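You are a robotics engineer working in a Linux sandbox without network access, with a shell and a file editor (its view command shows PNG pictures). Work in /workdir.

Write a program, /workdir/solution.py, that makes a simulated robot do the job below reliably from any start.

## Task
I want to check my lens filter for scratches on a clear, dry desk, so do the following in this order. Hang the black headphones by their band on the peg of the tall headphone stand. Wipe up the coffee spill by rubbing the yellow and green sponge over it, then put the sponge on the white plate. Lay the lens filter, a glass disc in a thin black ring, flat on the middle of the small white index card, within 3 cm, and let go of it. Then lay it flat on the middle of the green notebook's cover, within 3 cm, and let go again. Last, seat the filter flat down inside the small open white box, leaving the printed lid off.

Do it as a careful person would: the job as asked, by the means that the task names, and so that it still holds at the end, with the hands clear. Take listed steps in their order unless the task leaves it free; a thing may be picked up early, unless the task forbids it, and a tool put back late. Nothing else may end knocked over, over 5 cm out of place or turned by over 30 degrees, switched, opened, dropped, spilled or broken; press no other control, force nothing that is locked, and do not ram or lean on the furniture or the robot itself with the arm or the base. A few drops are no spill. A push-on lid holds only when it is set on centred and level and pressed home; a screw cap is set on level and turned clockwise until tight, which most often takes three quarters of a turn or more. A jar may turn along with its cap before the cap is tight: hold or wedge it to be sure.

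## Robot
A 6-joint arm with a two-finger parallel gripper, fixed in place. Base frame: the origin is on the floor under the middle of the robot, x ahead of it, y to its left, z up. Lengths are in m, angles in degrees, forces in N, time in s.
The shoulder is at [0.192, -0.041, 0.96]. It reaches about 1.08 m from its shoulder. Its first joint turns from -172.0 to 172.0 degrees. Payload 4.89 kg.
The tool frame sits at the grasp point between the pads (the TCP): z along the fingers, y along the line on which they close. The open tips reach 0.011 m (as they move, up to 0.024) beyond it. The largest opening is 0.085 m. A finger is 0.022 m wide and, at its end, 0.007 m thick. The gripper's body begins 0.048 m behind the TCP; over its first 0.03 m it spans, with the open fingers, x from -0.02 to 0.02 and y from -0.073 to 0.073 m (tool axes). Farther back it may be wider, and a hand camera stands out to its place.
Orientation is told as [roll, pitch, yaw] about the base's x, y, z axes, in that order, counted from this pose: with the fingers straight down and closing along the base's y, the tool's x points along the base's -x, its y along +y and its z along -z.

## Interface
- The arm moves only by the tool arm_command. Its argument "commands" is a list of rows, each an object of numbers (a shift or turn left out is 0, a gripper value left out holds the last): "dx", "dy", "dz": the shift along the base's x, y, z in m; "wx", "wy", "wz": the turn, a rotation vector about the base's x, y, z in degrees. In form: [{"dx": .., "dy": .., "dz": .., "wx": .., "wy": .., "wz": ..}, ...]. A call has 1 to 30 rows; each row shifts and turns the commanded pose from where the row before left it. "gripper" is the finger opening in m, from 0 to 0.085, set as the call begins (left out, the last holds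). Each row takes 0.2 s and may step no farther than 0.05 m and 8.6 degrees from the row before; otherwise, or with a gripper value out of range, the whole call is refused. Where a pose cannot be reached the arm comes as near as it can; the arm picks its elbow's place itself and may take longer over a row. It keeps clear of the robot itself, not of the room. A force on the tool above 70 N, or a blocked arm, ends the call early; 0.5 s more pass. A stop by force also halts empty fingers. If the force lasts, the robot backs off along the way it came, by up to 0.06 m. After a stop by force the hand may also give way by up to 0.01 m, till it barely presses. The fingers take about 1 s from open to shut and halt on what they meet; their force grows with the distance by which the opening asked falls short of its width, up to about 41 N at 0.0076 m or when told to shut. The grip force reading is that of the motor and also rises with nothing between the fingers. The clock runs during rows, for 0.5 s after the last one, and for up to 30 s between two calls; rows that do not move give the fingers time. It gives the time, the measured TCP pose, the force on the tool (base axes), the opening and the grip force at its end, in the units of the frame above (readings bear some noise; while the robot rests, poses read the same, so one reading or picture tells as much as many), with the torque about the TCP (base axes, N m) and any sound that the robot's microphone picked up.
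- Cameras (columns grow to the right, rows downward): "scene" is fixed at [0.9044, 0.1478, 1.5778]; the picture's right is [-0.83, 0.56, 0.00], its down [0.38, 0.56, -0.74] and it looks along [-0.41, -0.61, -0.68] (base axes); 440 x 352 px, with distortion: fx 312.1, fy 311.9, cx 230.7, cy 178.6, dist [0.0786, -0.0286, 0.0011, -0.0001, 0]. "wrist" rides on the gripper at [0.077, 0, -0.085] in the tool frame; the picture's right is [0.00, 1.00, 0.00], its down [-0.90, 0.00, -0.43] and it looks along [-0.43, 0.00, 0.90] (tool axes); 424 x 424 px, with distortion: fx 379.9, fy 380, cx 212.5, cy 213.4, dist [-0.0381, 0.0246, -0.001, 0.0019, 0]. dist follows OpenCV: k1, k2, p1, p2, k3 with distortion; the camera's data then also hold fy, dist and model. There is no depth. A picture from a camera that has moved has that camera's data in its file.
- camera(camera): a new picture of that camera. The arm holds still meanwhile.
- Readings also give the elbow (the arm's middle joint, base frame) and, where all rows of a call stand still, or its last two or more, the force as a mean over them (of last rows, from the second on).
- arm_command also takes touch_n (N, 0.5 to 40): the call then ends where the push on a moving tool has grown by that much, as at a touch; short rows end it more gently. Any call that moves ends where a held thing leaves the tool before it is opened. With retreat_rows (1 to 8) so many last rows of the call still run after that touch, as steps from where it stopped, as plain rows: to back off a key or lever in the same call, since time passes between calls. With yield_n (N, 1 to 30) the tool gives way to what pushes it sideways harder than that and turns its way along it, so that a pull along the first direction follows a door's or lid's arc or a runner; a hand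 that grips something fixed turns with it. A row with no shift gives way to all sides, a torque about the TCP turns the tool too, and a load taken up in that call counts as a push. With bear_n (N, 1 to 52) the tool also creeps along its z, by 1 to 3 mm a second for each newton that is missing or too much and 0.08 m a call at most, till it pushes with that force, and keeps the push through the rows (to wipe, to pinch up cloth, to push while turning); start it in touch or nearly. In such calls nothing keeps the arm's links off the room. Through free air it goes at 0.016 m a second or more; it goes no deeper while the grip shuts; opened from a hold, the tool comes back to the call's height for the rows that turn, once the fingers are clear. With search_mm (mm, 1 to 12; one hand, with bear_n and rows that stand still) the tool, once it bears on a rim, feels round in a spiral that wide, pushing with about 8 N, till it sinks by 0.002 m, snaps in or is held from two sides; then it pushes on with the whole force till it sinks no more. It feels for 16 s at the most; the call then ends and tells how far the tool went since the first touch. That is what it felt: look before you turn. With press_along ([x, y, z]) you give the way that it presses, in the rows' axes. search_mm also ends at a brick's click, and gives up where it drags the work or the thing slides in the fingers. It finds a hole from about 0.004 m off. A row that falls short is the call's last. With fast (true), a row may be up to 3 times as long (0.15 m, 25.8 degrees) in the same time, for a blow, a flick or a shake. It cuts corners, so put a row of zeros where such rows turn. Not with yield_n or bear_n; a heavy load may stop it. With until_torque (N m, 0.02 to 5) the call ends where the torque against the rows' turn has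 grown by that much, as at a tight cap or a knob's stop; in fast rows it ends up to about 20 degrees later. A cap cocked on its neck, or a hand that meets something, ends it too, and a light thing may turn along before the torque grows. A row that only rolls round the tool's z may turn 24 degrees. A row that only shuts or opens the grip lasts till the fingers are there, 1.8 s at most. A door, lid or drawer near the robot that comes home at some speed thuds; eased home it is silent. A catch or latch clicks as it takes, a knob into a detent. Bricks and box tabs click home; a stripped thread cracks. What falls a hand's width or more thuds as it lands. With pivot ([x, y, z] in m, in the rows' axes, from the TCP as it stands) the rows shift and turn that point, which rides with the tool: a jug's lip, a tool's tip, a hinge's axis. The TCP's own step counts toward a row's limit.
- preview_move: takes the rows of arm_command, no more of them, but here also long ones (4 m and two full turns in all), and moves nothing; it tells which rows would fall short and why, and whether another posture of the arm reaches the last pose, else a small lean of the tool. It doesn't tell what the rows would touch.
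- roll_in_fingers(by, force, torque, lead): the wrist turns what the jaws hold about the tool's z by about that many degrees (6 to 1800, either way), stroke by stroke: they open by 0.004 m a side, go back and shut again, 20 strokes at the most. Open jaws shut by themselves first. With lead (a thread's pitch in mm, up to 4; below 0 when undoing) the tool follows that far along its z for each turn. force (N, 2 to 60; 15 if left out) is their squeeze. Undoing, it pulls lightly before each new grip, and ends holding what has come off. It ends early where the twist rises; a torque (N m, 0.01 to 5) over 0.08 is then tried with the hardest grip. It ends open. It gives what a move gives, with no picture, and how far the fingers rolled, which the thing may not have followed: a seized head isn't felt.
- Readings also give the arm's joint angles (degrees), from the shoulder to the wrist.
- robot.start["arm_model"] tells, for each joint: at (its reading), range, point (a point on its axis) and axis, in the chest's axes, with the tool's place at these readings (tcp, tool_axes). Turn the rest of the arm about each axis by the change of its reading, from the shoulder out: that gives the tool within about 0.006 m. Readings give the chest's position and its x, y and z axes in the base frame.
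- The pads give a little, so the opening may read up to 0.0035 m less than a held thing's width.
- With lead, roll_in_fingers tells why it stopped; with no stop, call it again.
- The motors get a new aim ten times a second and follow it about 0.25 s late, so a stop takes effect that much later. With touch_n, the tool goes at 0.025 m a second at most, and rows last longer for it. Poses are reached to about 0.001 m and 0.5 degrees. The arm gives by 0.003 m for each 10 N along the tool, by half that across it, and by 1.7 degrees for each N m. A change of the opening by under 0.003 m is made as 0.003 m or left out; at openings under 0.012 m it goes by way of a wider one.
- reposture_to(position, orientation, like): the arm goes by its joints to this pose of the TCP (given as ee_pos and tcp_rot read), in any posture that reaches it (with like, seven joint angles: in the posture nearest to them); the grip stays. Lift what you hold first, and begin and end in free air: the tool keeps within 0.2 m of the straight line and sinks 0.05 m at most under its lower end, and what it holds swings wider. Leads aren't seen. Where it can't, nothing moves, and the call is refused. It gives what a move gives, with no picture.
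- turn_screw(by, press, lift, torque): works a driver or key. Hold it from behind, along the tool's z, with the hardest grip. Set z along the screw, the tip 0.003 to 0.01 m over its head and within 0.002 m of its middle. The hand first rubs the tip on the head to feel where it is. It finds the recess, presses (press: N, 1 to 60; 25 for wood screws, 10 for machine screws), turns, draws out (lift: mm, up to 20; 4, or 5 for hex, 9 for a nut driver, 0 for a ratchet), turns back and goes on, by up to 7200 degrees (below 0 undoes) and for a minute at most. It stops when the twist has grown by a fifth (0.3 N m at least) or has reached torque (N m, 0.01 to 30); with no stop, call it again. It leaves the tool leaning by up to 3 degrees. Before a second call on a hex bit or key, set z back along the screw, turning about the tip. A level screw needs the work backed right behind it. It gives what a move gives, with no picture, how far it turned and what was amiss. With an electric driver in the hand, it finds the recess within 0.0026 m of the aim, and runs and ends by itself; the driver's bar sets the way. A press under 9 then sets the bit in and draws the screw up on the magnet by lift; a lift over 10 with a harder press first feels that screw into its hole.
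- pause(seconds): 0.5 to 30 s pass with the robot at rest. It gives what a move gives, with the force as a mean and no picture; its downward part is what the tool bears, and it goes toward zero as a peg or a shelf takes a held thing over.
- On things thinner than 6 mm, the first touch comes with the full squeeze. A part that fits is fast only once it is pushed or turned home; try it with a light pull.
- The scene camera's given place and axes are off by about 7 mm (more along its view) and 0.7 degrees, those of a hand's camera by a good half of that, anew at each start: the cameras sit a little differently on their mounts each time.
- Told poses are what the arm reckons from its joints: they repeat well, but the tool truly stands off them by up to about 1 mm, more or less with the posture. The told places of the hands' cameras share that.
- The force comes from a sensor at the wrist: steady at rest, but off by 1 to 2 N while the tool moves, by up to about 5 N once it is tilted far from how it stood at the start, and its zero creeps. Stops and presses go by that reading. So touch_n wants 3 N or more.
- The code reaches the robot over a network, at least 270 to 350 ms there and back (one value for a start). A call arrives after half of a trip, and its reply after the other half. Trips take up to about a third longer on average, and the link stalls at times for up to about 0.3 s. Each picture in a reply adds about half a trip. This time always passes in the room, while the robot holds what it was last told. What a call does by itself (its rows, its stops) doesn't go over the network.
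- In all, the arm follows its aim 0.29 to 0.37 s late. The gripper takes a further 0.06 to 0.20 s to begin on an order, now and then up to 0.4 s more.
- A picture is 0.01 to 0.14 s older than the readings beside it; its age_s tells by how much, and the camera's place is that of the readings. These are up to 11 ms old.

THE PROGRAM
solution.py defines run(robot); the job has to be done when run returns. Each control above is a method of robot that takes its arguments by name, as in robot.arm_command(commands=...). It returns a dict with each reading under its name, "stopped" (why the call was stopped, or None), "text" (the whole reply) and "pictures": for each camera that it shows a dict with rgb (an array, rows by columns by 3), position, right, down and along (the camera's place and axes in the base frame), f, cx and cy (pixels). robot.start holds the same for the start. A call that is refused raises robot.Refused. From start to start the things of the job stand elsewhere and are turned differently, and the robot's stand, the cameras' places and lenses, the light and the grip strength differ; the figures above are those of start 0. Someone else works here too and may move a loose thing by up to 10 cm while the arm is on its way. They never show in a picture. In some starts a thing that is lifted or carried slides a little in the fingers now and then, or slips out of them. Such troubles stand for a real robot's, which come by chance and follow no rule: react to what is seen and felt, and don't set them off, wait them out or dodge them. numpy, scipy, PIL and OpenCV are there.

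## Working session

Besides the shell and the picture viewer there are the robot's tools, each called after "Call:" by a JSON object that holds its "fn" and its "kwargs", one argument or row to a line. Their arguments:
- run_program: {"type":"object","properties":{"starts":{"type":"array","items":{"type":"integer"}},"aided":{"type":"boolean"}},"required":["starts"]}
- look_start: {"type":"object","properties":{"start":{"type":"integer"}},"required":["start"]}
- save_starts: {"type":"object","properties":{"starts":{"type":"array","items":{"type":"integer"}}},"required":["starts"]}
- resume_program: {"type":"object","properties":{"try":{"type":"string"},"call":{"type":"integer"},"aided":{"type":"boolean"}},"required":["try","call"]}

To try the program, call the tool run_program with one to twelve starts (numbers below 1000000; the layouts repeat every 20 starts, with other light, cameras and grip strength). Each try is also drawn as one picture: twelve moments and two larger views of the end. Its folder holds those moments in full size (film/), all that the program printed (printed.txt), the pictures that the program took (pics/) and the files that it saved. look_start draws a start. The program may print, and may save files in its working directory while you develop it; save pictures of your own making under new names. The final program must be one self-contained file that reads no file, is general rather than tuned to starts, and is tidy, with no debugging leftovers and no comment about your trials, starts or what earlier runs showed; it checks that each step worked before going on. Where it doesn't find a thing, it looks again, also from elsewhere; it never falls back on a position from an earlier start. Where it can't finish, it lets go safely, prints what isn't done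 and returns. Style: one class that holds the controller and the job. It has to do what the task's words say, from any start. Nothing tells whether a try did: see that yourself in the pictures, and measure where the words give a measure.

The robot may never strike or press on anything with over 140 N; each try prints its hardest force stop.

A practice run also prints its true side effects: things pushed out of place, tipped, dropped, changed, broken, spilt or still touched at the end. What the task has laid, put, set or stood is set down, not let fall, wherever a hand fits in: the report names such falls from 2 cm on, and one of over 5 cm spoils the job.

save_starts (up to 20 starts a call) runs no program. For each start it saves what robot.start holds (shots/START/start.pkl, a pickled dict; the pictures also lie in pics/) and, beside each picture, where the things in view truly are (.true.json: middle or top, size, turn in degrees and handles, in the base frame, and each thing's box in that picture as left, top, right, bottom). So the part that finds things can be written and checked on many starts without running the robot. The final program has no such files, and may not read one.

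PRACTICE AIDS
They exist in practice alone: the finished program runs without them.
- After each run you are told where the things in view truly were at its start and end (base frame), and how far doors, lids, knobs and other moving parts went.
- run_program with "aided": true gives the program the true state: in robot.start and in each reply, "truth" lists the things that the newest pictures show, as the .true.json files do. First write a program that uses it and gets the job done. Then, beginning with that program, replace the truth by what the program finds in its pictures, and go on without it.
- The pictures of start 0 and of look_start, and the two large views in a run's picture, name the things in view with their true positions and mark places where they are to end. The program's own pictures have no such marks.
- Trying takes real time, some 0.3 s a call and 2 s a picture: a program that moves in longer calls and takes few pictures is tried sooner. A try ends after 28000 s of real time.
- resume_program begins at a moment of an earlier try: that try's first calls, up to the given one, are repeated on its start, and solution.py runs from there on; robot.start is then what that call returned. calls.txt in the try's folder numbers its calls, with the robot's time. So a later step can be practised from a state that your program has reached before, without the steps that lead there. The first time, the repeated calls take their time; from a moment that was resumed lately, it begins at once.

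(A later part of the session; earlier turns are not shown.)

Call:
{"fn": "run_program", "kwargs": {
  "starts": [551,571,544,564,549,550,542,541],
  "aided": true
}}

```text
start 551: the program ran to its end; ended at 491 s after 198 calls; force stops 0; side effects: none; picture: runs/041_start551/film.png
truly, at the start (base frame, m): headphones middle [0.149, -0.824, 0.802], turned -135.0 degrees; headphone stand top [0.634, -0.506, 1.036], turned -135.0 degrees; sponge middle [0.657, -0.008, 0.776]; side plate middle [0.738, -0.336, 0.77], turned 133.0 degrees; lens filter middle [0.04, -0.615, 0.763], turned 54.0 degrees; index card middle [0.354, -0.594, 0.761], turned -135.0 degrees; notebook middle [0.457, -0.399, 0.766], turned 110.0 degrees; lens box top [0.233, -0.549, 0.764], turned 89.0 degrees; filter box middle [0.233, -0.549, 0.775], turned 89.0 degrees
truly, at the end (base frame, m): headphones middle [0.616, -0.485, 0.938], turned -168.0 degrees; headphone stand top [0.634, -0.506, 1.036], turned -135.0 degrees; sponge middle [0.739, -0.339, 0.782]; side plate middle [0.738, -0.336, 0.77], turned 133.0 degrees; lens filter middle [0.232, -0.549, 0.767], turned 149.0 degrees; index card middle [0.354, -0.594, 0.761], turned -134.0 degrees; notebook middle [0.456, -0.401, 0.766], turned 110.0 degrees; lens box top [0.233, -0.549, 0.764], turned 89.0 degrees; filter box middle [0.233, -0.549, 0.775], turned 89.0 degrees; headphone lead middle [0.309, -0.728, 0.801]; memory stick middle [0.528, -0.674, 0.764], turned -123.0 degrees; headphone stand middle [0.636, -0.509, 0.901], turned -135.0 degrees; card and stick reader middle [0.562, -0.768, 0.773], turned -135.0 degrees
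truly, parts that move: microphone turns from -90 (shut) to 90 (open) degrees: -0 at the start, -0 to -0 on the way, -0 at the end; caps lock key slides from 0 (shut) to 4 (open) mm: -0 at the start, -0 to -0 on the way, -0 at the end; shift key slides from 0 (shut) to 4 (open) mm: -0 at the start, -0 to -0 on the way, -0 at the end; curved monitor turns from -8 (shut) to 14 (open) degrees: -0 at the start, -0 to -0 on the way, -0 at the end; space key slides from 0 (shut) to 4 (open) mm: -0 at the start, -0 to -0 on the way, -0 at the end; function five key slides from 0 (shut) to 4 (open) mm: -0 at the start, -0 to -0 on the way, -0 at the end; function four key slides from 0 (shut) to 4 (open) mm: -0 at the start, -0 to -0 on the way, -0 at the end; function six key slides from 0 (shut) to 4 (open) mm: -0 at the start, -0 to -0 on the way, -0 at the end
All steps are done.

start 571: the program ran to its end; ended at 457 s after 186 calls; force stops 0; side effects: none; picture: runs/041_start571/film.png
truly, at the start (base frame, m): headphones middle [0.149, -0.824, 0.802], turned -135.0 degrees; headphone stand top [0.634, -0.506, 1.036], turned -135.0 degrees; sponge middle [0.657, -0.008, 0.776]; side plate middle [0.738, -0.336, 0.77], turned 133.0 degrees; lens filter middle [0.04, -0.615, 0.763], turned 54.0 degrees; index card middle [0.354, -0.594, 0.761], turned -135.0 degrees; notebook middle [0.457, -0.399, 0.766], turned 110.0 degrees; lens box top [0.233, -0.549, 0.764], turned 89.0 degrees; filter box middle [0.233, -0.549, 0.775], turned 89.0 degrees
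truly, at the end (base frame, m): headphones middle [0.618, -0.491, 0.94], turned -139.0 degrees; headphone stand top [0.634, -0.506, 1.036], turned -135.0 degrees; sponge middle [0.738, -0.337, 0.782]; side plate middle [0.738, -0.336, 0.77], turned 133.0 degrees; lens filter middle [0.233, -0.549, 0.767], turned 169.0 degrees; index card middle [0.354, -0.594, 0.761], turned -134.0 degrees; notebook middle [0.456, -0.402, 0.766], turned 109.0 degrees; lens box top [0.233, -0.549, 0.764], turned 89.0 degrees; filter box middle [0.233, -0.549, 0.775], turned 89.0 degrees; headphone lead middle [0.313, -0.748, 0.797]; headphone stand middle [0.636, -0.509, 0.901], turned -135.0 degrees; card and stick reader middle [0.562, -0.768, 0.773], turned -135.0 degrees
truly, parts that move: curved monitor turns from -8 (shut) to 14 (open) degrees: -0 at the start, -0 to -0 on the way, -0 at the end; space key slides from 0 (shut) to 4 (open) mm: -0 at the start, -0 to -0 on the way, -0 at the end; function five key slides from 0 (shut) to 4 (open) mm: -0 at the start, -0 to -0 on the way, -0 at the end; function four key slides from 0 (shut) to 4 (open) mm: -0 at the start, -0 to -0 on the way, -0 at the end; function six key slides from 0 (shut) to 4 (open) mm: -0 at the start, -0 to -0 on the way, -0 at the end; function three key slides from 0 (shut) to 4 (open) mm: -0 at the start, -0 to -0 on the way, -0 at the end; function seven key slides from 0 (shut) to 4 (open) mm: -0 at the start, -0 to -0 on the way, -0 at the end; monitor swivel turns from -15 (shut) to 15 (open) degrees: 0 at the start, 0 to 0 on the way, 0 at the end
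All steps are done.

start 544: the program ran to its end; ended at 430 s after 183 calls; force stops 0; side effects: none; picture: runs/041_start544/film.png
truly, at the start (base frame, m): headphones middle [0.149, -0.824, 0.802], turned -135.0 degrees; headphone stand top [0.634, -0.506, 1.036], turned -135.0 degrees; sponge middle [0.598, -0.032, 0.776]; side plate middle [0.771, -0.318, 0.77], turned -135.0 degrees; lens filter middle [0.033, -0.63, 0.763], turned -58.0 degrees; index card middle [0.309, -0.532, 0.761], turned -126.0 degrees; notebook middle [0.418, -0.343, 0.766], turned -30.0 degrees; lens box top [0.187, -0.478, 0.764], turned 27.0 degrees
truly, at the end (base frame, m): headphones middle [0.618, -0.491, 0.94], turned -139.0 degrees; headphone stand top [0.634, -0.506, 1.036], turned -135.0 degrees; sponge middle [0.773, -0.322, 0.782]; side plate middle [0.771, -0.318, 0.77], turned -135.0 degrees; lens filter middle [0.187, -0.478, 0.767], turned -153.0 degrees; index card middle [0.309, -0.533, 0.761], turned -126.0 degrees; notebook middle [0.418, -0.343, 0.766], turned -30.0 degrees; lens box top [0.187, -0.478, 0.764], turned 27.0 degrees; filter box middle [0.187, -0.478, 0.775], turned 27.0 degrees; escape key middle [-0.002, -0.728, 0.795], slid to -0.0 (shut 0.0, open 0.004); backtick key middle [-0.022, -0.715, 0.792], slid to -0.0 (shut 0.0, open 0.004); headphone lead middle [0.32, -0.746, 0.79]; tab key middle [-0.04, -0.709, 0.79], slid to -0.0 (shut 0.0, open 0.004); caps lock key middle [-0.057, -0.701, 0.788], slid to -0.0 (shut 0.0, open 0.004); control key middle [-0.086, -0.676, 0.785], slid to -0.0 (shut 0.0, open 0.004); one key middle [-0.032, -0.731, 0.792], slid to -0.0 (shut 0.0, open 0.004)
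truly, parts that move: function four key slides from 0 (shut) to 4 (open) mm: -0 at the start, -0 to -0 on the way, -0 at the end; function three key slides from 0 (shut) to 4 (open) mm: -0 at the start, -0 to -0 on the way, -0 at the end; function two key slides from 0 (shut) to 4 (open) mm: -0 at the start, -0 to -0 on the way, -0 at the end; function one key slides from 0 (shut) to 4 (open) mm: -0 at the start, -0 to -0 on the way, -0 at the end; escape key slides from 0 (shut) to 4 (open) mm: -0 at the start, -0 to -0 on the way, -0 at the end; three key slides from 0 (shut) to 4 (open) mm: -0 at the start, -0 to -0 on the way, -0 at the end; function five key slides from 0 (shut) to 4 (open) mm: -0 at the start, -0 to -0 on the way, -0 at the end; function six key slides from 0 (shut) to 4 (open) mm: -0 at the start, -0 to -0 on the way, -0 at the end
All steps are done.

start 564: the program ran to its end; ended at 443 s after 183 calls; force stops 0; side effects: none; picture: runs/041_start564/film.png
truly, at the start (base frame, m): headphones middle [0.148, -0.824, 0.802], turned -135.0 degrees; headphone stand top [0.634, -0.506, 1.036], turned -135.0 degrees; sponge middle [0.598, -0.033, 0.776]; side plate middle [0.771, -0.318, 0.77], turned -135.0 degrees; lens filter middle [0.033, -0.63, 0.763], turned -58.0 degrees; index card middle [0.309, -0.532, 0.761], turned -126.0 degrees; notebook middle [0.418, -0.343, 0.766], turned -30.0 degrees; lens box top [0.187, -0.478, 0.764], turned 27.0 degrees; filter box middle [0.187, -0.478, 0.775], turned 27.0 degrees
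truly, at the end (base frame, m): headphones middle [0.617, -0.49, 0.94], turned -139.0 degrees; headphone stand top [0.634, -0.506, 1.036], turned -135.0 degrees; sponge middle [0.772, -0.319, 0.782]; side plate middle [0.771, -0.318, 0.77], turned -135.0 degrees; lens filter middle [0.186, -0.478, 0.767], turned -34.0 degrees; index card middle [0.309, -0.532, 0.761], turned -126.0 degrees; notebook middle [0.417, -0.345, 0.766], turned -30.0 degrees; lens box top [0.187, -0.478, 0.764], turned 27.0 degrees; filter box middle [0.187, -0.478, 0.775], turned 27.0 degrees; headphone lead middle [0.32, -0.745, 0.79]; shift key middle [-0.076, -0.694, 0.787], slid to -0.0 (shut 0.0, open 0.004); headphone stand middle [0.636, -0.509, 0.901], turned -135.0 degrees
truly, parts that move: microphone turns from -90 (shut) to 90 (open) degrees: -0 at the start, -0 to -0 on the way, -0 at the end; curved monitor turns from -8 (shut) to 14 (open) degrees: -0 at the start, -0 to -0 on the way, -0 at the end; shift key slides from 0 (shut) to 4 (open) mm: -0 at the start, -0 to -0 on the way, -0 at the end; space key slides from 0 (shut) to 4 (open) mm: -0 at the start, -0 to -0 on the way, -0 at the end; function five key slides from 0 (shut) to 4 (open) mm: -0 at the start, -0 to -0 on the way, -0 at the end; function four key slides from 0 (shut) to 4 (open) mm: -0 at the start, -0 to -0 on the way, -0 at the end; function six key slides from 0 (shut) to 4 (open) mm: -0 at the start, -0 to -0 on the way, -0 at the end; function three key slides from 0 (shut) to 4 (open) mm: -0 at the start, -0 to -0 on the way, -0 at the end
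All steps are done.

start 549: the program ran to its end; ended at 427 s after 177 calls; force stops 0; side effects: none; picture: runs/041_start549/film.png
truly, at the start (base frame, m): headphones middle [0.286, -0.779, 0.803], turned 131.0 degrees; headphone stand top [0.669, -0.542, 1.036], turned -135.0 degrees; sponge middle [0.651, -0.097, 0.776]; side plate middle [0.77, -0.341, 0.77], turned 133.0 degrees; lens filter middle [0.138, -0.581, 0.763], turned -63.0 degrees; index card middle [0.389, -0.629, 0.761], turned -135.0 degrees; notebook middle [0.506, -0.399, 0.766], turned 59.0 degrees; lens box top [0.209, -0.496, 0.764], turned 148.0 degrees
truly, at the end (base frame, m): headphones middle [0.649, -0.522, 0.94], turned -137.0 degrees; headphone stand top [0.669, -0.542, 1.036], turned -135.0 degrees; sponge middle [0.772, -0.339, 0.782]; side plate middle [0.77, -0.341, 0.77], turned 133.0 degrees; lens filter middle [0.209, -0.496, 0.767], turned -47.0 degrees; index card middle [0.389, -0.629, 0.761], turned -135.0 degrees; notebook middle [0.506, -0.399, 0.766], turned 59.0 degrees; lens box top [0.209, -0.496, 0.764], turned 148.0 degrees; filter box middle [0.209, -0.496, 0.775], turned 148.0 degrees; headphone lead middle [0.364, -0.88, 0.793]
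truly, parts that move: curved monitor turns from -8 (shut) to 14 (open) degrees: -0 at the start, -0 to -0 on the way, -0 at the end; caps lock key slides from 0 (shut) to 4 (open) mm: -0 at the start, -0 to -0 on the way, -0 at the end; shift key slides from 0 (shut) to 4 (open) mm: -0 at the start, -0 to -0 on the way, -0 at the end; escape key slides from 0 (shut) to 4 (open) mm: -0 at the start, -0 to -0 on the way, -0 at the end; backtick key slides from 0 (shut) to 4 (open) mm: -0 at the start, -0 to -0 on the way, -0 at the end; function one key slides from 0 (shut) to 4 (open) mm: -0 at the start, -0 to -0 on the way, -0 at the end; tab key slides from 0 (shut) to 4 (open) mm: -0 at the start, -0 to -0 on the way, -0 at the end; one key slides from 0 (shut) to 4 (open) mm: -0 at the start, -0 to -0 on the way, -0 at the end
All steps are done.

start 550: the program ran to its end; ended at 453 s after 182 calls; force stops 0; side effects: none; picture: runs/041_start550/film.png
truly, at the start (base frame, m): headphones middle [0.149, -0.753, 0.802], turned -135.0 degrees; headphone stand top [0.634, -0.435, 1.036], turned -135.0 degrees; sponge middle [0.688, 0.062, 0.776]; side plate middle [0.717, -0.212, 0.77], turned 142.0 degrees; lens filter middle [0.069, -0.486, 0.763], turned -66.0 degrees; index card middle [0.292, -0.534, 0.761], turned -167.0 degrees; notebook middle [0.408, -0.282, 0.766], turned -164.0 degrees; lens box top [0.192, -0.383, 0.764], turned 101.0 degrees; microphone middle [-0.304, -0.62, 1.199], turned to -0.0 degrees (shut -90.0, open 90.0)
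truly, at the end (base frame, m): headphones middle [0.616, -0.417, 0.94], turned -139.0 degrees; headphone stand top [0.634, -0.435, 1.036], turned -135.0 degrees; sponge middle [0.718, -0.211, 0.782]; side plate middle [0.717, -0.212, 0.77], turned 142.0 degrees; lens filter middle [0.192, -0.383, 0.767], turned -89.0 degrees; index card middle [0.294, -0.532, 0.761], turned -166.0 degrees; notebook middle [0.408, -0.282, 0.766], turned -164.0 degrees; lens box top [0.192, -0.383, 0.764], turned 101.0 degrees; filter box middle [0.192, -0.383, 0.775], turned 101.0 degrees; headphone lead middle [0.322, -0.672, 0.793]
truly, parts that move: microphone turns from -90 (shut) to 90 (open) degrees: -0 at the start, -0 to -0 on the way, -0 at the end; escape key slides from 0 (shut) to 4 (open) mm: -0 at the start, -0 to -0 on the way, -0 at the end; backtick key slides from 0 (shut) to 4 (open) mm: -0 at the start, -0 to -0 on the way, -0 at the end; tab key slides from 0 (shut) to 4 (open) mm: -0 at the start, -0 to -0 on the way, -0 at the end; curved monitor turns from -8 (shut) to 14 (open) degrees: -0 at the start, -0 to -0 on the way, -0 at the end; shift key slides from 0 (shut) to 4 (open) mm: -0 at the start, -0 to -0 on the way, -0 at the end; space key slides from 0 (shut) to 4 (open) mm: -0 at the start, -0 to -0 on the way, -0 at the end; function five key slides from 0 (shut) to 4 (open) mm: -0 at the start, -0 to -0 on the way, -0 at the end
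All steps are done.

start 542: the program ran to its end; ended at 400 s after 172 calls; force stops 0; side effects: none; picture: runs/041_start542/film.png
truly, at the start (base frame, m): headphones middle [0.113, -0.859, 0.802], turned -135.0 degrees; headphone stand top [0.598, -0.542, 1.036], turned -135.0 degrees; sponge middle [0.574, -0.137, 0.776]; side plate middle [0.673, -0.317, 0.77], turned -47.0 degrees; lens filter middle [0.017, -0.642, 0.763], turned 127.0 degrees; index card middle [0.276, -0.59, 0.761], turned 100.0 degrees; notebook middle [0.395, -0.391, 0.766], turned 72.0 degrees; lens box top [0.151, -0.472, 0.764], turned -158.0 degrees
truly, at the end (base frame, m): headphones middle [0.583, -0.526, 0.94], turned -140.0 degrees; headphone stand top [0.598, -0.542, 1.036], turned -135.0 degrees; side plate middle [0.673, -0.317, 0.77], turned -47.0 degrees; lens filter middle [0.151, -0.472, 0.767], turned 104.0 degrees; index card middle [0.276, -0.59, 0.761], turned 100.0 degrees; notebook middle [0.395, -0.391, 0.766], turned 72.0 degrees; lens box top [0.151, -0.472, 0.764], turned -158.0 degrees; filter box middle [0.151, -0.472, 0.775], turned -158.0 degrees; headphone lead middle [0.286, -0.78, 0.791]; escape key middle [-0.037, -0.764, 0.795], slid to -0.0 (shut 0.0, open 0.004); backtick key middle [-0.057, -0.751, 0.792], slid to -0.0 (shut 0.0, open 0.004); tab key middle [-0.075, -0.744, 0.79], slid to -0.0 (shut 0.0, open 0.004); caps lock key middle [-0.093, -0.736, 0.788], slid to -0.0 (shut 0.0, open 0.004); one key middle [-0.067, -0.767, 0.792], slid to -0.0 (shut 0.0, open 0.004); function one key middle [-0.05, -0.783, 0.795], slid to -0.0 (shut 0.0, open 0.004); shift key middle [-0.111, -0.73, 0.787], slid to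 -0.0 (shut 0.0, open 0.004)
truly, parts that move: function four key slides from 0 (shut) to 4 (open) mm: -0 at the start, -0 to -0 on the way, -0 at the end; function three key slides from 0 (shut) to 4 (open) mm: -0 at the start, -0 to -0 on the way, -0 at the end; function two key slides from 0 (shut) to 4 (open) mm: -0 at the start, -0 to -0 on the way, -0 at the end; function one key slides from 0 (shut) to 4 (open) mm: -0 at the start, -0 to -0 on the way, -0 at the end; escape key slides from 0 (shut) to 4 (open) mm: -0 at the start, -0 to -0 on the way, -0 at the end; three key slides from 0 (shut) to 4 (open) mm: -0 at the start, -0 to -0 on the way, -0 at the end; function five key slides from 0 (shut) to 4 (open) mm: -0 at the start, -0 to -0 on the way, -0 at the end; function six key slides from 0 (shut) to 4 (open) mm: -0 at the start, -0 to -0 on the way, -0 at the end
All steps are done.

start 541: the program ran to its end; ended at 459 s after 189 calls; force stops 0; side effects: none; picture: runs/041_start541/film.png
truly, at the start (base frame, m): headphones middle [0.29, -0.824, 0.802], turned -135.0 degrees; headphone stand top [0.775, -0.506, 1.036], turned -135.0 degrees; sponge middle [0.793, -0.045, 0.776]; side plate middle [0.854, -0.313, 0.77], turned -37.0 degrees; lens filter middle [0.31, -0.599, 0.763], turned -82.0 degrees; index card middle [0.495, -0.594, 0.761], turned -135.0 degrees; notebook middle [0.505, -0.336, 0.766], turned -62.0 degrees; lens box top [0.414, -0.523, 0.764], turned 132.0 degrees
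truly, at the end (base frame, m): headphones middle [0.755, -0.486, 0.94], turned -130.0 degrees; headphone stand top [0.775, -0.506, 1.036], turned -135.0 degrees; sponge middle [0.856, -0.316, 0.782]; side plate middle [0.854, -0.313, 0.77], turned -37.0 degrees; lens filter middle [0.415, -0.523, 0.767], turned -67.0 degrees; index card middle [0.495, -0.594, 0.761], turned -134.0 degrees; notebook middle [0.505, -0.336, 0.766], turned -62.0 degrees; lens box top [0.414, -0.523, 0.764], turned 132.0 degrees; filter box middle [0.414, -0.523, 0.775], turned 132.0 degrees; headphone lead middle [0.477, -0.755, 0.789]; escape key middle [0.14, -0.728, 0.795], slid to -0.0 (shut 0.0, open 0.004); backtick key middle [0.12, -0.715, 0.792], slid to -0.0 (shut 0.0, open 0.004); function one key middle [0.127, -0.748, 0.795], slid to -0.0 (shut 0.0, open 0.004); tab key middle [0.101, -0.709, 0.79], slid to -0.0 (shut 0.0, open 0.004); memory stick middle [0.669, -0.674, 0.764], turned -123.0 degrees; one key middle [0.109, -0.731, 0.792], slid to -0.0 (shut 0.0, open 0.004)
truly, parts that move: function three key slides from 0 (shut) to 4 (open) mm: -0 at the start, -0 to -0 on the way, -0 at the end; function two key slides from 0 (shut) to 4 (open) mm: -0 at the start, -0 to -0 on the way, -0 at the end; function one key slides from 0 (shut) to 4 (open) mm: -0 at the start, -0 to -0 on the way, -0 at the end; escape key slides from 0 (shut) to 4 (open) mm: -0 at the start, -0 to -0 on the way, -0 at the end; two key slides from 0 (shut) to 4 (open) mm: -0 at the start, -0 to -0 on the way, -0 at the end; function five key slides from 0 (shut) to 4 (open) mm: -0 at the start, -0 to -0 on the way, -0 at the end; function four key slides from 0 (shut) to 4 (open) mm: -0 at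 the start, -0 to -0 on the way, -0 at the end; function six key slides from 0 (shut) to 4 (open) mm: -0 at the start, -0 to -0 on the way, -0 at the end
All steps are done.
```

```bash
cd /workdir && ls && cat build.sh && tail -60 runs/041_start551/log.txt | cut -c1-200
```

```text
__pycache__
audit.py
base.py
boxdrop.py
build.sh
cache.py
dev.py
drop.py
e1.py
e2.py
e3.py
e4.py
ed.py
fake.py
fit1.py
fit2.py
hull.py
log.txt
pics
runs
shots
solution.py
src
src_029
src_031
src_035
src_038
start0
stub.py
surveys.py
t_320.py
t_ba.py
t_before.py
t_box.py
t_box2.py
t_box3.py
t_cal.py
t_crop.py
t_crop2.py
t_dbg.py
t_dbg2.py
t_dims.py
t_fil.py
t_find.py
t_flip.py
t_flip2.py
t_fp.py
t_l2.py
t_lead.py
t_lean.py
t_left.py
t_lh.py
t_lh2.py
t_lh3.py
t_lh4.py
t_light.py
t_plan.py
t_res.py
t_res2.py
t_ring.py
t_show.py
t_sp.py
t_spill.py
t_spill2.py
t_st.py
t_stand.py
t_stand2.py
t_sv.py
t_tf.py
t_tf2.py
t_tf3.py
t_tf4.py
t_tf5.py
t_tf5s.py
t_tf6.py
t_v.py
t_verify.py
t_verify1.py
t_verify2.py
t_wplan.py
tmp
tools.py
views.pkl
#!/bin/bash
# usage: build.sh [devfile]  -> solution.py
cd /workdir; cat src/*.py > solution.py; [ -n "$1" ] && cat "$@" >> solution.py; python -m py_compile solution.py && wc -l solution.py
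PIC 47 close_on<take_filter<move_filter<<lambda><work<run
  fit still_there 0.99 1.0 shift [0.2 0.6 0. ] turn [ 0.   0.  -0.3] filter close_on
407.6 grip<close_on<take_filter<move_filter<<lambda><work 4 {'gripper': 0.055} p [ 0.3549 -0.5945  0.7826] F [0.1, 0.0, 0.5] gap 0.0592 18.1 q [-75  38  94 133  90  -5]  
409.9 take_filter<move_filter<<lambda><work 6  p [ 0.355  -0.5946  0.8272] F [0.1, -0.1, 0.3] gap 0.0592 17.8 q [-75  34  93 127  90  -5]  
411.9 travel<carry_filter<lay_filter<move_filter<<lambda> 5  p [ 0.3551 -0.5947  0.9487] F [0.3, 0.5, 0.5] gap 0.0592 17.6 q [-75  26  86 112  90  -5]  
415.6 travel<carry_filter<lay_filter<move_filter<<lambda> 9  p [ 0.4556 -0.3984  0.9488] F [0.2, -0.4, 0.7] gap 0.0592 18.1 q [-59  13 104 117  89  -5]  
417.6 travel<carry_filter<lay_filter<move_filter<<lambda> 5  p [ 0.455  -0.3996  0.8431] F [-0.1, 0.2, 0.6] gap 0.0592 18.1 q [-59  22 111 133  90  -5]  
PIC 48 lay_filter<move_filter<<lambda><work<run<<module>
  fit still_there 0.94 0.31 shift [-0.4  0.7  0. ] turn [0.  0.  0.1] notebook lay_filter
  fit centre_hold 1.0 0.69 shift [-0.4  0.4  0. ] turn [0. 0. 0.]  lay_filter
419.5 lay_filter<move_filter<<lambda><work<run 1  p [ 0.4554 -0.3983  0.8379] F [0.2, 0.1, 0.5] gap 0.0592 18.2 q [-58  22 111 133  90  -5]  
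423.2 lower<lay_filter<move_filter<<lambda> 14 {'touch_n': 3.0} p [ 0.4556 -0.3983  0.793 ] F [0.0, 0.0, 1.0] gap 0.0592 17.7 q [-58  27 112 140  90  -5] STOP stopped in row 14: the force on the tool 
425.4 grip<let_go<lay_down<lay_filter<move_filter<<lambda> 4 {'gripper': 0.075} p [ 0.4556 -0.3983  0.793 ] F [0.0, -0.2, 0.5] gap 0.0752 0.1 q [-58  27 112 140  90  -5]  
428.2 lay_down<lay_filter<move_filter<<lambda> 9  p [ 0.4564 -0.3981  0.8933] F [0.5, 0.3, 0.0] gap 0.0752 0.1 q [-58  17 108 125  90  -4]  
430.0 travel<look_at<find<filter_lies_on 3  p [ 0.4851 -0.428   0.953 ] F [-0.1, 0.3, 0.5] gap 0.0752 0.0 q [-56  29  78  87  93 -10]  
PIC 49 look_at<find<filter_lies_on<move_filter<<lambda>
  notice notebook 0.001 [ 0.4553 -0.3984  0.7603] 20  
  notice filter 0.0003 [ 0.4548 -0.3977  0.7738] 50  
434.1 travel<look_at<find<free_place_on 11  p [ 0.2453 -0.5907  0.9541] F [-0.3, 0.0, 0.6] gap 0.0752 0.1 q [-83  31  74  86  93 -10]  
PIC 50 look_at<find<free_place_on<move_filter<<lambda>
  notice box 0.0008 [ 0.2328 -0.5493  0.7603] 89  
437.6 travel<look_at<find<find_filter 9  p [ 0.4846 -0.4268  0.9472] F [0.3, 0.0, 0.3] gap 0.0752 0.1 q [-56  29  78  88  94 -10]  
PIC 51 look_at<find<find_filter<move_filter<<lambda>
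441.1 travel<look_at<find<find_filter 9  p [ 0.546  -0.3156  0.9028] F [0.6, 0.5, -0.4] gap 0.0752 0.0 q [-30  33  89  97 132 -10]  
PIC 52 look_at<find<find_filter<move_filter<<lambda>
  notice filter 0.0003 [ 0.4548 -0.3976  0.7738] 50  
  notice notebook 0.0006 [ 0.4557 -0.3979  0.7603] 20  
445.6 travel<look_at<lead_height<_lh2 14  p [ 0.3428 -0.522   1.1062] F [0.3, -0.6, 0.7] gap 0.0752 0.1 q [-76  21  66  71  85  11]  
PIC 53 look_at<lead_height<_lh2<move_filter<<lambda>
448.9 travel<look_at<lead_height<_lh2 7  p [ 0.2488 -0.6369  1.0285] F [-0.5, -2.3, 0.5] gap 0.0752 0.0 q [-92  55  28  32  69  15]  
PIC 54 look_at<lead_height<_lh2<move_filter<<lambda>
451.9 travel<look_at<lead_height<_lh2 7  p [ 0.1825 -0.5189  1.0489] F [-1.3, -1.4, 0.6] gap 0.0752 0.0 q [-106   14   89   72   58  -14]  
PIC 55 look_at<lead_height<_lh2<move_filter<<lambda>
  lead_height 0.142 [np.float64(0.4548), np.float64(-0.3976), np.float64(0.7738)] [np.float64(0.2328), np.float64(-0.5493), np.float64(0.7638)]
455.8 travel<line_up<take_filter<move_filter<<lambda> 11 {'gripper': 0.085} p [ 0.4551 -0.3985  0.898 ] F [-0.1, -0.8, 1.1] gap 0.0853 0.1 q [-59  17 108 125  90 -14]  
PIC 56 line_up<take_filter<move_filter<<lambda><work<run
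  notice filter 0.0003 [ 0.455  -0.3977  0.7738] 50  
458.4 grip<take_filter<move_filter<<lambda><work<run 4 {'gripper': 0.075} p [ 0.4549 -0.3985  0.8978] F [-0.1, -0.6, 1.0] gap 0.0752 0.0 q [-59  17 108 125  90 -14]  
460.0 reach_filter<take_filter<move_filter<<lambda><work 2  p [ 0.4546 -0.3979  0.8431] F [0.3, 0.2, 0.5] gap 0.0752 0.0 q [-59  22 111 133  90 -14]  
462.7 reach_filter<take_filter<move_filter<<lambda><work 5 {'touch_n': 5} p [ 0.4544 -0.3974  0.8004] F [0.2, 0.0, 0.6] gap 0.0752 0.0 q [-59  26 113 139  90 -14]  
464.8 lower<reach_filter<take_filter<move_filter 6 {'touch_n': 3.0} p [ 0.4548 -0.398   0.7878] F [-0.4, -0.1, 1.7] gap 0.0752 0.1 q [-59  27 113 141  90 -14] STOP stopped in row 6: the force on the t
466.1 reach_filter<take_filter<move_filter<<lambda> 1  p [ 0.4548 -0.3978  0.7927] F [-0.1, -0.1, 0.3] gap 0.0752 0.0 q [-59  27 113 140  90 -14]  
PIC 57 close_on<take_filter<move_filter<<lambda><work<run
  fit still_there 1.0 1.0 shift [ 0.3 -0.2  0. ] turn [0.  0.  0.1] filter close_on
468.6 grip<close_on<take_filter<move_filter<<lambda><work 4 {'gripper': 0.055} p [ 0.4549 -0.398   0.7929] F [-0.2, -0.2, 0.7] gap 0.0592 18.2 q [-59  27 113 140  90 -14]  
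470.9 take_filter<move_filter<<lambda><work 6  p [ 0.4549 -0.3978  0.8382] F [0.2, -0.3, -0.2] gap 0.0592 17.7 q [-59  22 111 134  90 -14]  
472.9 travel<carry_filter<lay_filter<move_filter<<lambda> 5  p [ 0.4551 -0.3974  0.9423] F [0.3, -0.4, 0.3] gap 0.0592 17.9 q [-59  13 104 118  90 -14]  
476.3 travel<carry_filter<lay_filter<move_filter<<lambda> 11  p [ 0.2329 -0.5502  0.9422] F [0.2, 0.0, 0.5] gap 0.0592 18.0 q [-86  15 102 118  89 -85]  
478.3 travel<carry_filter<lay_filter<move_filter<<lambda> 5  p [ 0.2329 -0.5505  0.8331] F [-0.1, 0.2, 0.7] gap 0.0592 17.3 q [-85  24 109 133  90 -85]  
PIC 58 lay_filter<move_filter<<lambda><work<run<<module>
  fit still_there 1.0 0.56 shift [ 0.1 -0.7  0. ] turn [ 0.  0. -0.] box lay_filter
  fit centre_hold 1.0 0.69 shift [-0.1 -0.5 -0. ] turn [0. 0. 0.]  lay_filter
480.1 lay_filter<move_filter<<lambda><work<run 1  p [ 0.2332 -0.5492  0.8281] F [-0.1, 0.2, 0.8] gap 0.0592 18.0 q [-85  25 109 134  90 -85]  
483.7 lower<lay_filter<move_filter<<lambda> 14 {'touch_n': 3.0} p [ 0.2326 -0.5488  0.7836] F [0.0, -0.3, 0.7] gap 0.0592 17.5 q [-85  29 110 140  90 -85] STOP stopped in row 14: the force on the tool
485.7 grip<let_go<lay_down<lay_filter<move_filter<<lambda> 4 {'gripper': 0.068} p [ 0.2326 -0.5488  0.7837] F [0.0, -0.3, 0.9] gap 0.0685 0.0 q [-85  29 110 140  90 -85]  
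488.5 lay_down<lay_filter<move_filter<<lambda> 9  p [ 0.2328 -0.5488  0.884 ] F [-0.1, 0.0, 0.6] gap 0.0685 0.0 q [-85  19 106 126  90 -85]  
490.6 travel<look_at<find<filter_lies_on 5  p [ 0.2745 -0.5368  0.9538] F [0.3, 0.3, 0.4] gap 0.0685 0.1 q [-73  17 100 118 110 -90]  
PIC 59 look_at<find<filter_lies_on<move_filter<<lambda>
  notice box 0.0004 [ 0.2331 -0.5492  0.7603] 88  
  notice filter 0.0008 [ 0.2328 -0.5488  0.7643] 94  
```

```bash
cd /workdir && cat src/60_head*.py
```

```text
    # ------------------------------------------------------------------ headphones

    def hang_poses(self, grasps, tilt, swing):
        """The tool's poses with the headphones on the peg, just over it and in front of it, and on leaving."""
        upright = np.array([[0.0, 0.0, -1.0], [0.0, 1.0, 0.0], [1.0, 0.0, 0.0]])
        crown = np.array([-0.004, 0.0, PEG_HEIGHT + PEG_RADIUS]), turn(UP * swing) @ turn([0, tilt, 0]) @ upright
        on = compose(compose(compose(self.things["stand"], crown), inverse(self.shapes["headphones"].crown)), grasps)
        over = raised(on, 0.028)
        return Record(on=on, over=over, front=(over[0] - 0.09 * self.things["stand"][1][:, 0], over[1]),
                      leaving=[backed(on, 0.045), raised(backed(on, 0.115), 0.035)])

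    def best_hangs(self, grasps):
        """For each grasp the cost of its best way of hanging, with that way's tilt and swing."""
        ways, costs = np.transpose(grid([2, 7, 12, 17], [0, -10, 10])), []
        for tilt, swing in ways:
            poses = self.hang_poses(grasps, tilt, swing)
            by_stand, elsewhere = [np.min([self.clearance(*pose, gap=BAND_OPENING, skip=skip)
                                           for pose in (poses.on, poses.over, poses.front, *poses.leaving)], axis=0)
                                   for skip in (["headphones"], ["headphones", "stand"])]
            cost = ((tilt ** 2 + swing ** 2) / 300 + 60 * np.maximum(0.015 - by_stand, 0)
                    + 40 * np.maximum(0.04 - elsewhere, 0))
            costs.append(np.where((by_stand > 0.004) & (elsewhere > 0.018), cost, np.inf))
        return np.min(costs, axis=0), ways[np.argmin(costs, axis=0)]

    def band_grasps(self):
        """Grasps of the padded band, in the lying headphones' frame, from which they can be hung."""
        angle, lean = grid([-46, -38, 40, 48, 56], np.arange(-24, 41, 8))
        shape, (middle, along) = self.shapes["headphones"], band_point(angle)
        middle, along = placed(shape.rest, middle), along @ shape.rest[1].T
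        axes = self.leaning(unit(level(along)) * -np.sign(angle)[:, None], lean)
        places = middle - axes[..., 2] * np.maximum(0.006, 0.036 - middle[:, 2])[:, None]
        balls = self.hand_balls(BAND_OPENING)
        centres = places[:, None] + balls[:, :3] @ axes.transpose(0, 2, 1)
        past_cups = np.min(distances(centres, shape.cup_skin, 0.1) - balls[:, 3], axis=1)
        costs, ways = self.best_hangs((places, axes))
        costs += (lean / 40) ** 2 + 50 * np.maximum(0.03 - past_cups, 0)
        usable = np.isfinite(costs) & (past_cups > 0.008)
        return Record(own=(places[usable], axes[usable]), costs=costs[usable], ways=ways[usable])

    def room_to_take(self, lying, grasps, opening, lift):
        """The room for each of the grasps (columns) with the headphones lying in each of the poses (rows)."""
        poses = compose((lying[0][:, None], lying[1][:, None]), grasps)
        lifted = self.clearance(*raised(poses, lift), gap=opening, skip=["headphones"])
        return np.minimum(self.room_for_grasps("headphones", poses, opening), lifted).reshape(poses[0].shape[:2])

    def band_costs(self, grasps, lying):
        """What each grasp (columns) costs when the headphones lie in each of the poses (rows)."""
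        room = self.room_to_take(lying, grasps.own, BAND_OPENING, 0.06)
        joints = self.posture(*compose((lying[0][:, None], lying[1][:, None]), grasps.own)).joints
        hanging = self.posture(*self.hang_poses(grasps.own, 6, 0).on).joints
        costs = (grasps.costs + 50 * np.maximum(0.03 - room, 0) + np.maximum(30 - joints[..., 2], 0) / 30
                 + ((hanging[:, 5] - joints[..., 5]) / 200) ** 2)
        return np.where(room > 0.008, costs, np.inf)

    def way_to_peg(self, start, front, load):
        """Waypoints that raise the headphones upright at once and bring them to the peg from above.

        That lifts their lead over the things on the desk instead of dragging it through them.
        """
        rise, share, draw_in, facing = grid([1.0, 0.5, 0.0], [0.0, 0.15, 0.3, 0.5], np.arange(0, 0.25, 0.04), [0, 1])
        for i in np.argsort(draw_in + 0.3 * share - 0.3 * rise):
            top = front[0] + CARRY_RISE * rise[i] * (UP - 0.3 * self.things["stand"][1][:, 0]), front[1]
            place = level(start[0] + share[i] * (top[0] - start[0])) + UP * top[0][2]
            swing = facing[i] * (bearing(place - self.shoulder) - bearing(top[0] - self.shoulder))
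            via = place - draw_in[i] * unit(level(place - self.shoulder)), turn(UP * swing) @ top[1]
            if self.clearance(*via, 0.015, load, ["headphones"])[0] > 0.02:
                leeway, room = self.leeway([start, via, top, front], 0.015, load, ["headphones"])
                if leeway > -0.01 and room.min() > 0:
                    return [via, top]
        return None

    def plan_band_grasps(self):
        """Grasps of the band from which there is a way to the peg, the best first."""
        grasps, lying = self.band_grasps(), self.things["headphones"]
        for i in cheapest(self.band_costs(grasps, zip_poses([lying])), 6):
            own = picked(grasps.own, i)
            if self.way_to_peg(raised(compose(lying, own), 0.06), self.hang_poses(own, *grasps.ways[i]).front,
                               self.load_balls("headphones", inverse(own))):
                yield Record(own=own, hang=grasps.ways[i])

    def plan_moving(self):
        """Grasps of an ear cup, each with a free place close by where the band lies well for the hand."""
        lying, shape = self.things["headphones"], self.shapes["headphones"]
        cup, side, lean = grid([0, 1], [-1, 1], np.arange(-30, 31, 10))
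        cups = CUPS[cup.astype(int)]
        axes = self.leaning(unit(level(heading(cups[:, 3]) @ shape.rest[1].T)) * side[:, None], lean)
        own = placed(shape.rest, cups[:, :3]) - 0.018 * axes[..., 2], axes
        x, y, angle = grid(np.arange(-0.15, 0.16, 0.025), np.arange(-0.15, 0.16, 0.025), np.arange(-160, 161, 20))
        goals = lying[0] + np.c_[x, y, 0 * x], turn(angle[:, None] * UP) @ lying[1]
        footprint = thinned(level(shape.skin), 0.015)
        spots = level(goals[0][:, None] + footprint @ goals[1].transpose(0, 2, 1))
        free = distances(spots, level(self.obstacle_points(["headphones"])), 0.03).min(axis=1)
        effort = 50 * (0.03 - free) + 4 * np.hypot(x, y) + np.abs(angle) / 200
        usable = (free > 0.008) & (inside_by(self.desk_outline, spots).min(axis=1) > 0.03)
        goals, effort = picked(goals, usable), effort[usable]
        room = np.minimum(*[self.room_to_take(pose, own, CUP_OPENING, 0.035) for pose in (zip_poses([lying]), goals)])
        costs = effort + self.band_costs(self.band_grasps(), goals).min(axis=1, initial=np.inf)
        costs = np.where(room > 0.015, costs[:, None] + (lean / 30) ** 2 + 50 * np.maximum(0.04 - room, 0), np.inf)
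        offered = set()
        for row, column in zip(*np.unravel_index(cheapest(costs, 200), costs.shape)):
            goal, grasp = picked(goals, row), picked(own, column)
            ends = [raised(compose(pose, grasp), 0.035) for pose in (lying, goal)]
            last_joint = self.posture(*zip_poses(ends)).joints[:, 5]
            load = self.load_balls("headphones", inverse(grasp))
            if (column not in offered and abs(last_joint[1] - last_joint[0]) < 185
                    and self.clearance(*self.through(ends, 0.015, 5.0), 0.045, load, ["headphones"]).min() > 0.004):
                offered.add(column)
                yield Record(own=grasp, goal=goal)

    def move_headphones(self):
        """Lifts the headphones by a cup and lays them where the hand can get at their band."""
        grasp = self.line_up("headphones", self.plan_moving)
        if grasp is None:
            raise RuntimeError("the headphones lie where the hand cannot take them")
        if self.take("headphones", grasp, CUP_OPENING, 0.0, (0.028, 0.055), 0.035):
            self.follow([raised(compose(grasp.goal, grasp.own), 0.035)], 0.015, 4.0)
            if self.held:
                self.lower(0.045, 6.0)
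            self.lay_down(CUP_OPENING)
        self.find("headphones")

    def face_peg(self, hang):
        """Carries the headphones to the front of the peg; tells whether it is seen where it was."""
        front = self.hang_poses(inverse(self.hold), *hang).front
        way = self.way_to_peg(self.pose, front, self.load_balls())
        if not (way and self.follow(way, 0.025, 5.0) and self.follow([front], 0.01, touch_n=6)):
            return False
        view = self.photograph()
        self.check_hold(view)
        lip = self.fit(LIP, [self.mask_load(view)], self.things["stand"], ON_DESK[:2] * [[0.3], [1.0]], stiffness=1.0)
        if lip.support > LIP.least:
            self.things["stand"] = lip.pose
        return lip.support > LIP.least

    def put_on_peg(self, hang):
        """Passes the held band over the peg, lowers it till the peg bears it, and lets go."""
        for _ in range(3):
            poses = self.hang_poses(inverse(self.hold), *hang)
            if self.follow([poses.front], 0.01, 3.0) and self.follow([poses.over], 0.01, touch_n=5):
                if self.lower(0.045) and self.held and abs(self.place[2] - poses.on[0][2]) < 0.016:
                    self.let_go(BAND_OPENING)
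                    self.follow(poses.leaving, 0.015)
                    return True
                self.follow([poses.over], 0.01)
            self.follow([poses.front], 0.01)
            if not self.held:
                break
            self.check_hold(self.photograph())
        return False

    def hang_on_peg(self):
        """Whether a look at the stand shows the headphones hanging there."""
        shape, peg_top = self.shapes["headphones"], placed(self.things["stand"], UP * (PEG_HEIGHT + PEG_RADIUS))
        pivot = within(self.things["headphones"], peg_top)
        swings = [[*np.cross(pivot, np.radians(way)), *way] for way in np.eye(3)]
        fit = self.fit(shape, [self.photograph()], self.things["headphones"], np.vstack([ANY_WAY[:3], swings]),
                       (0.02, 0.012, 0.012, 0.008, 0.005, 0.003), stiffness=1.0)
        self.things["headphones"] = fit.pose
        return fit.support > 0.3 and np.linalg.norm(placed(fit.pose, shape.crown[0]) - peg_top) < 0.035

    def hang_headphones(self):
        for _ in range(5):
            grasp = self.line_up("headphones", self.plan_band_grasps)
            if grasp is None:
                self.move_headphones()
                continue
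            if self.take("headphones", grasp, BAND_OPENING, 0.0, (0.008, 0.024), 0.06):
                self.check_hold(self.photograph())
                if self.face_peg(grasp.hang) and self.put_on_peg(grasp.hang) and self.hang_on_peg():
                    return
                self.put_back()
                self.find("stand", 0.4)
            self.find("headphones")
        raise RuntimeError("the headphones would not go onto the peg")
```

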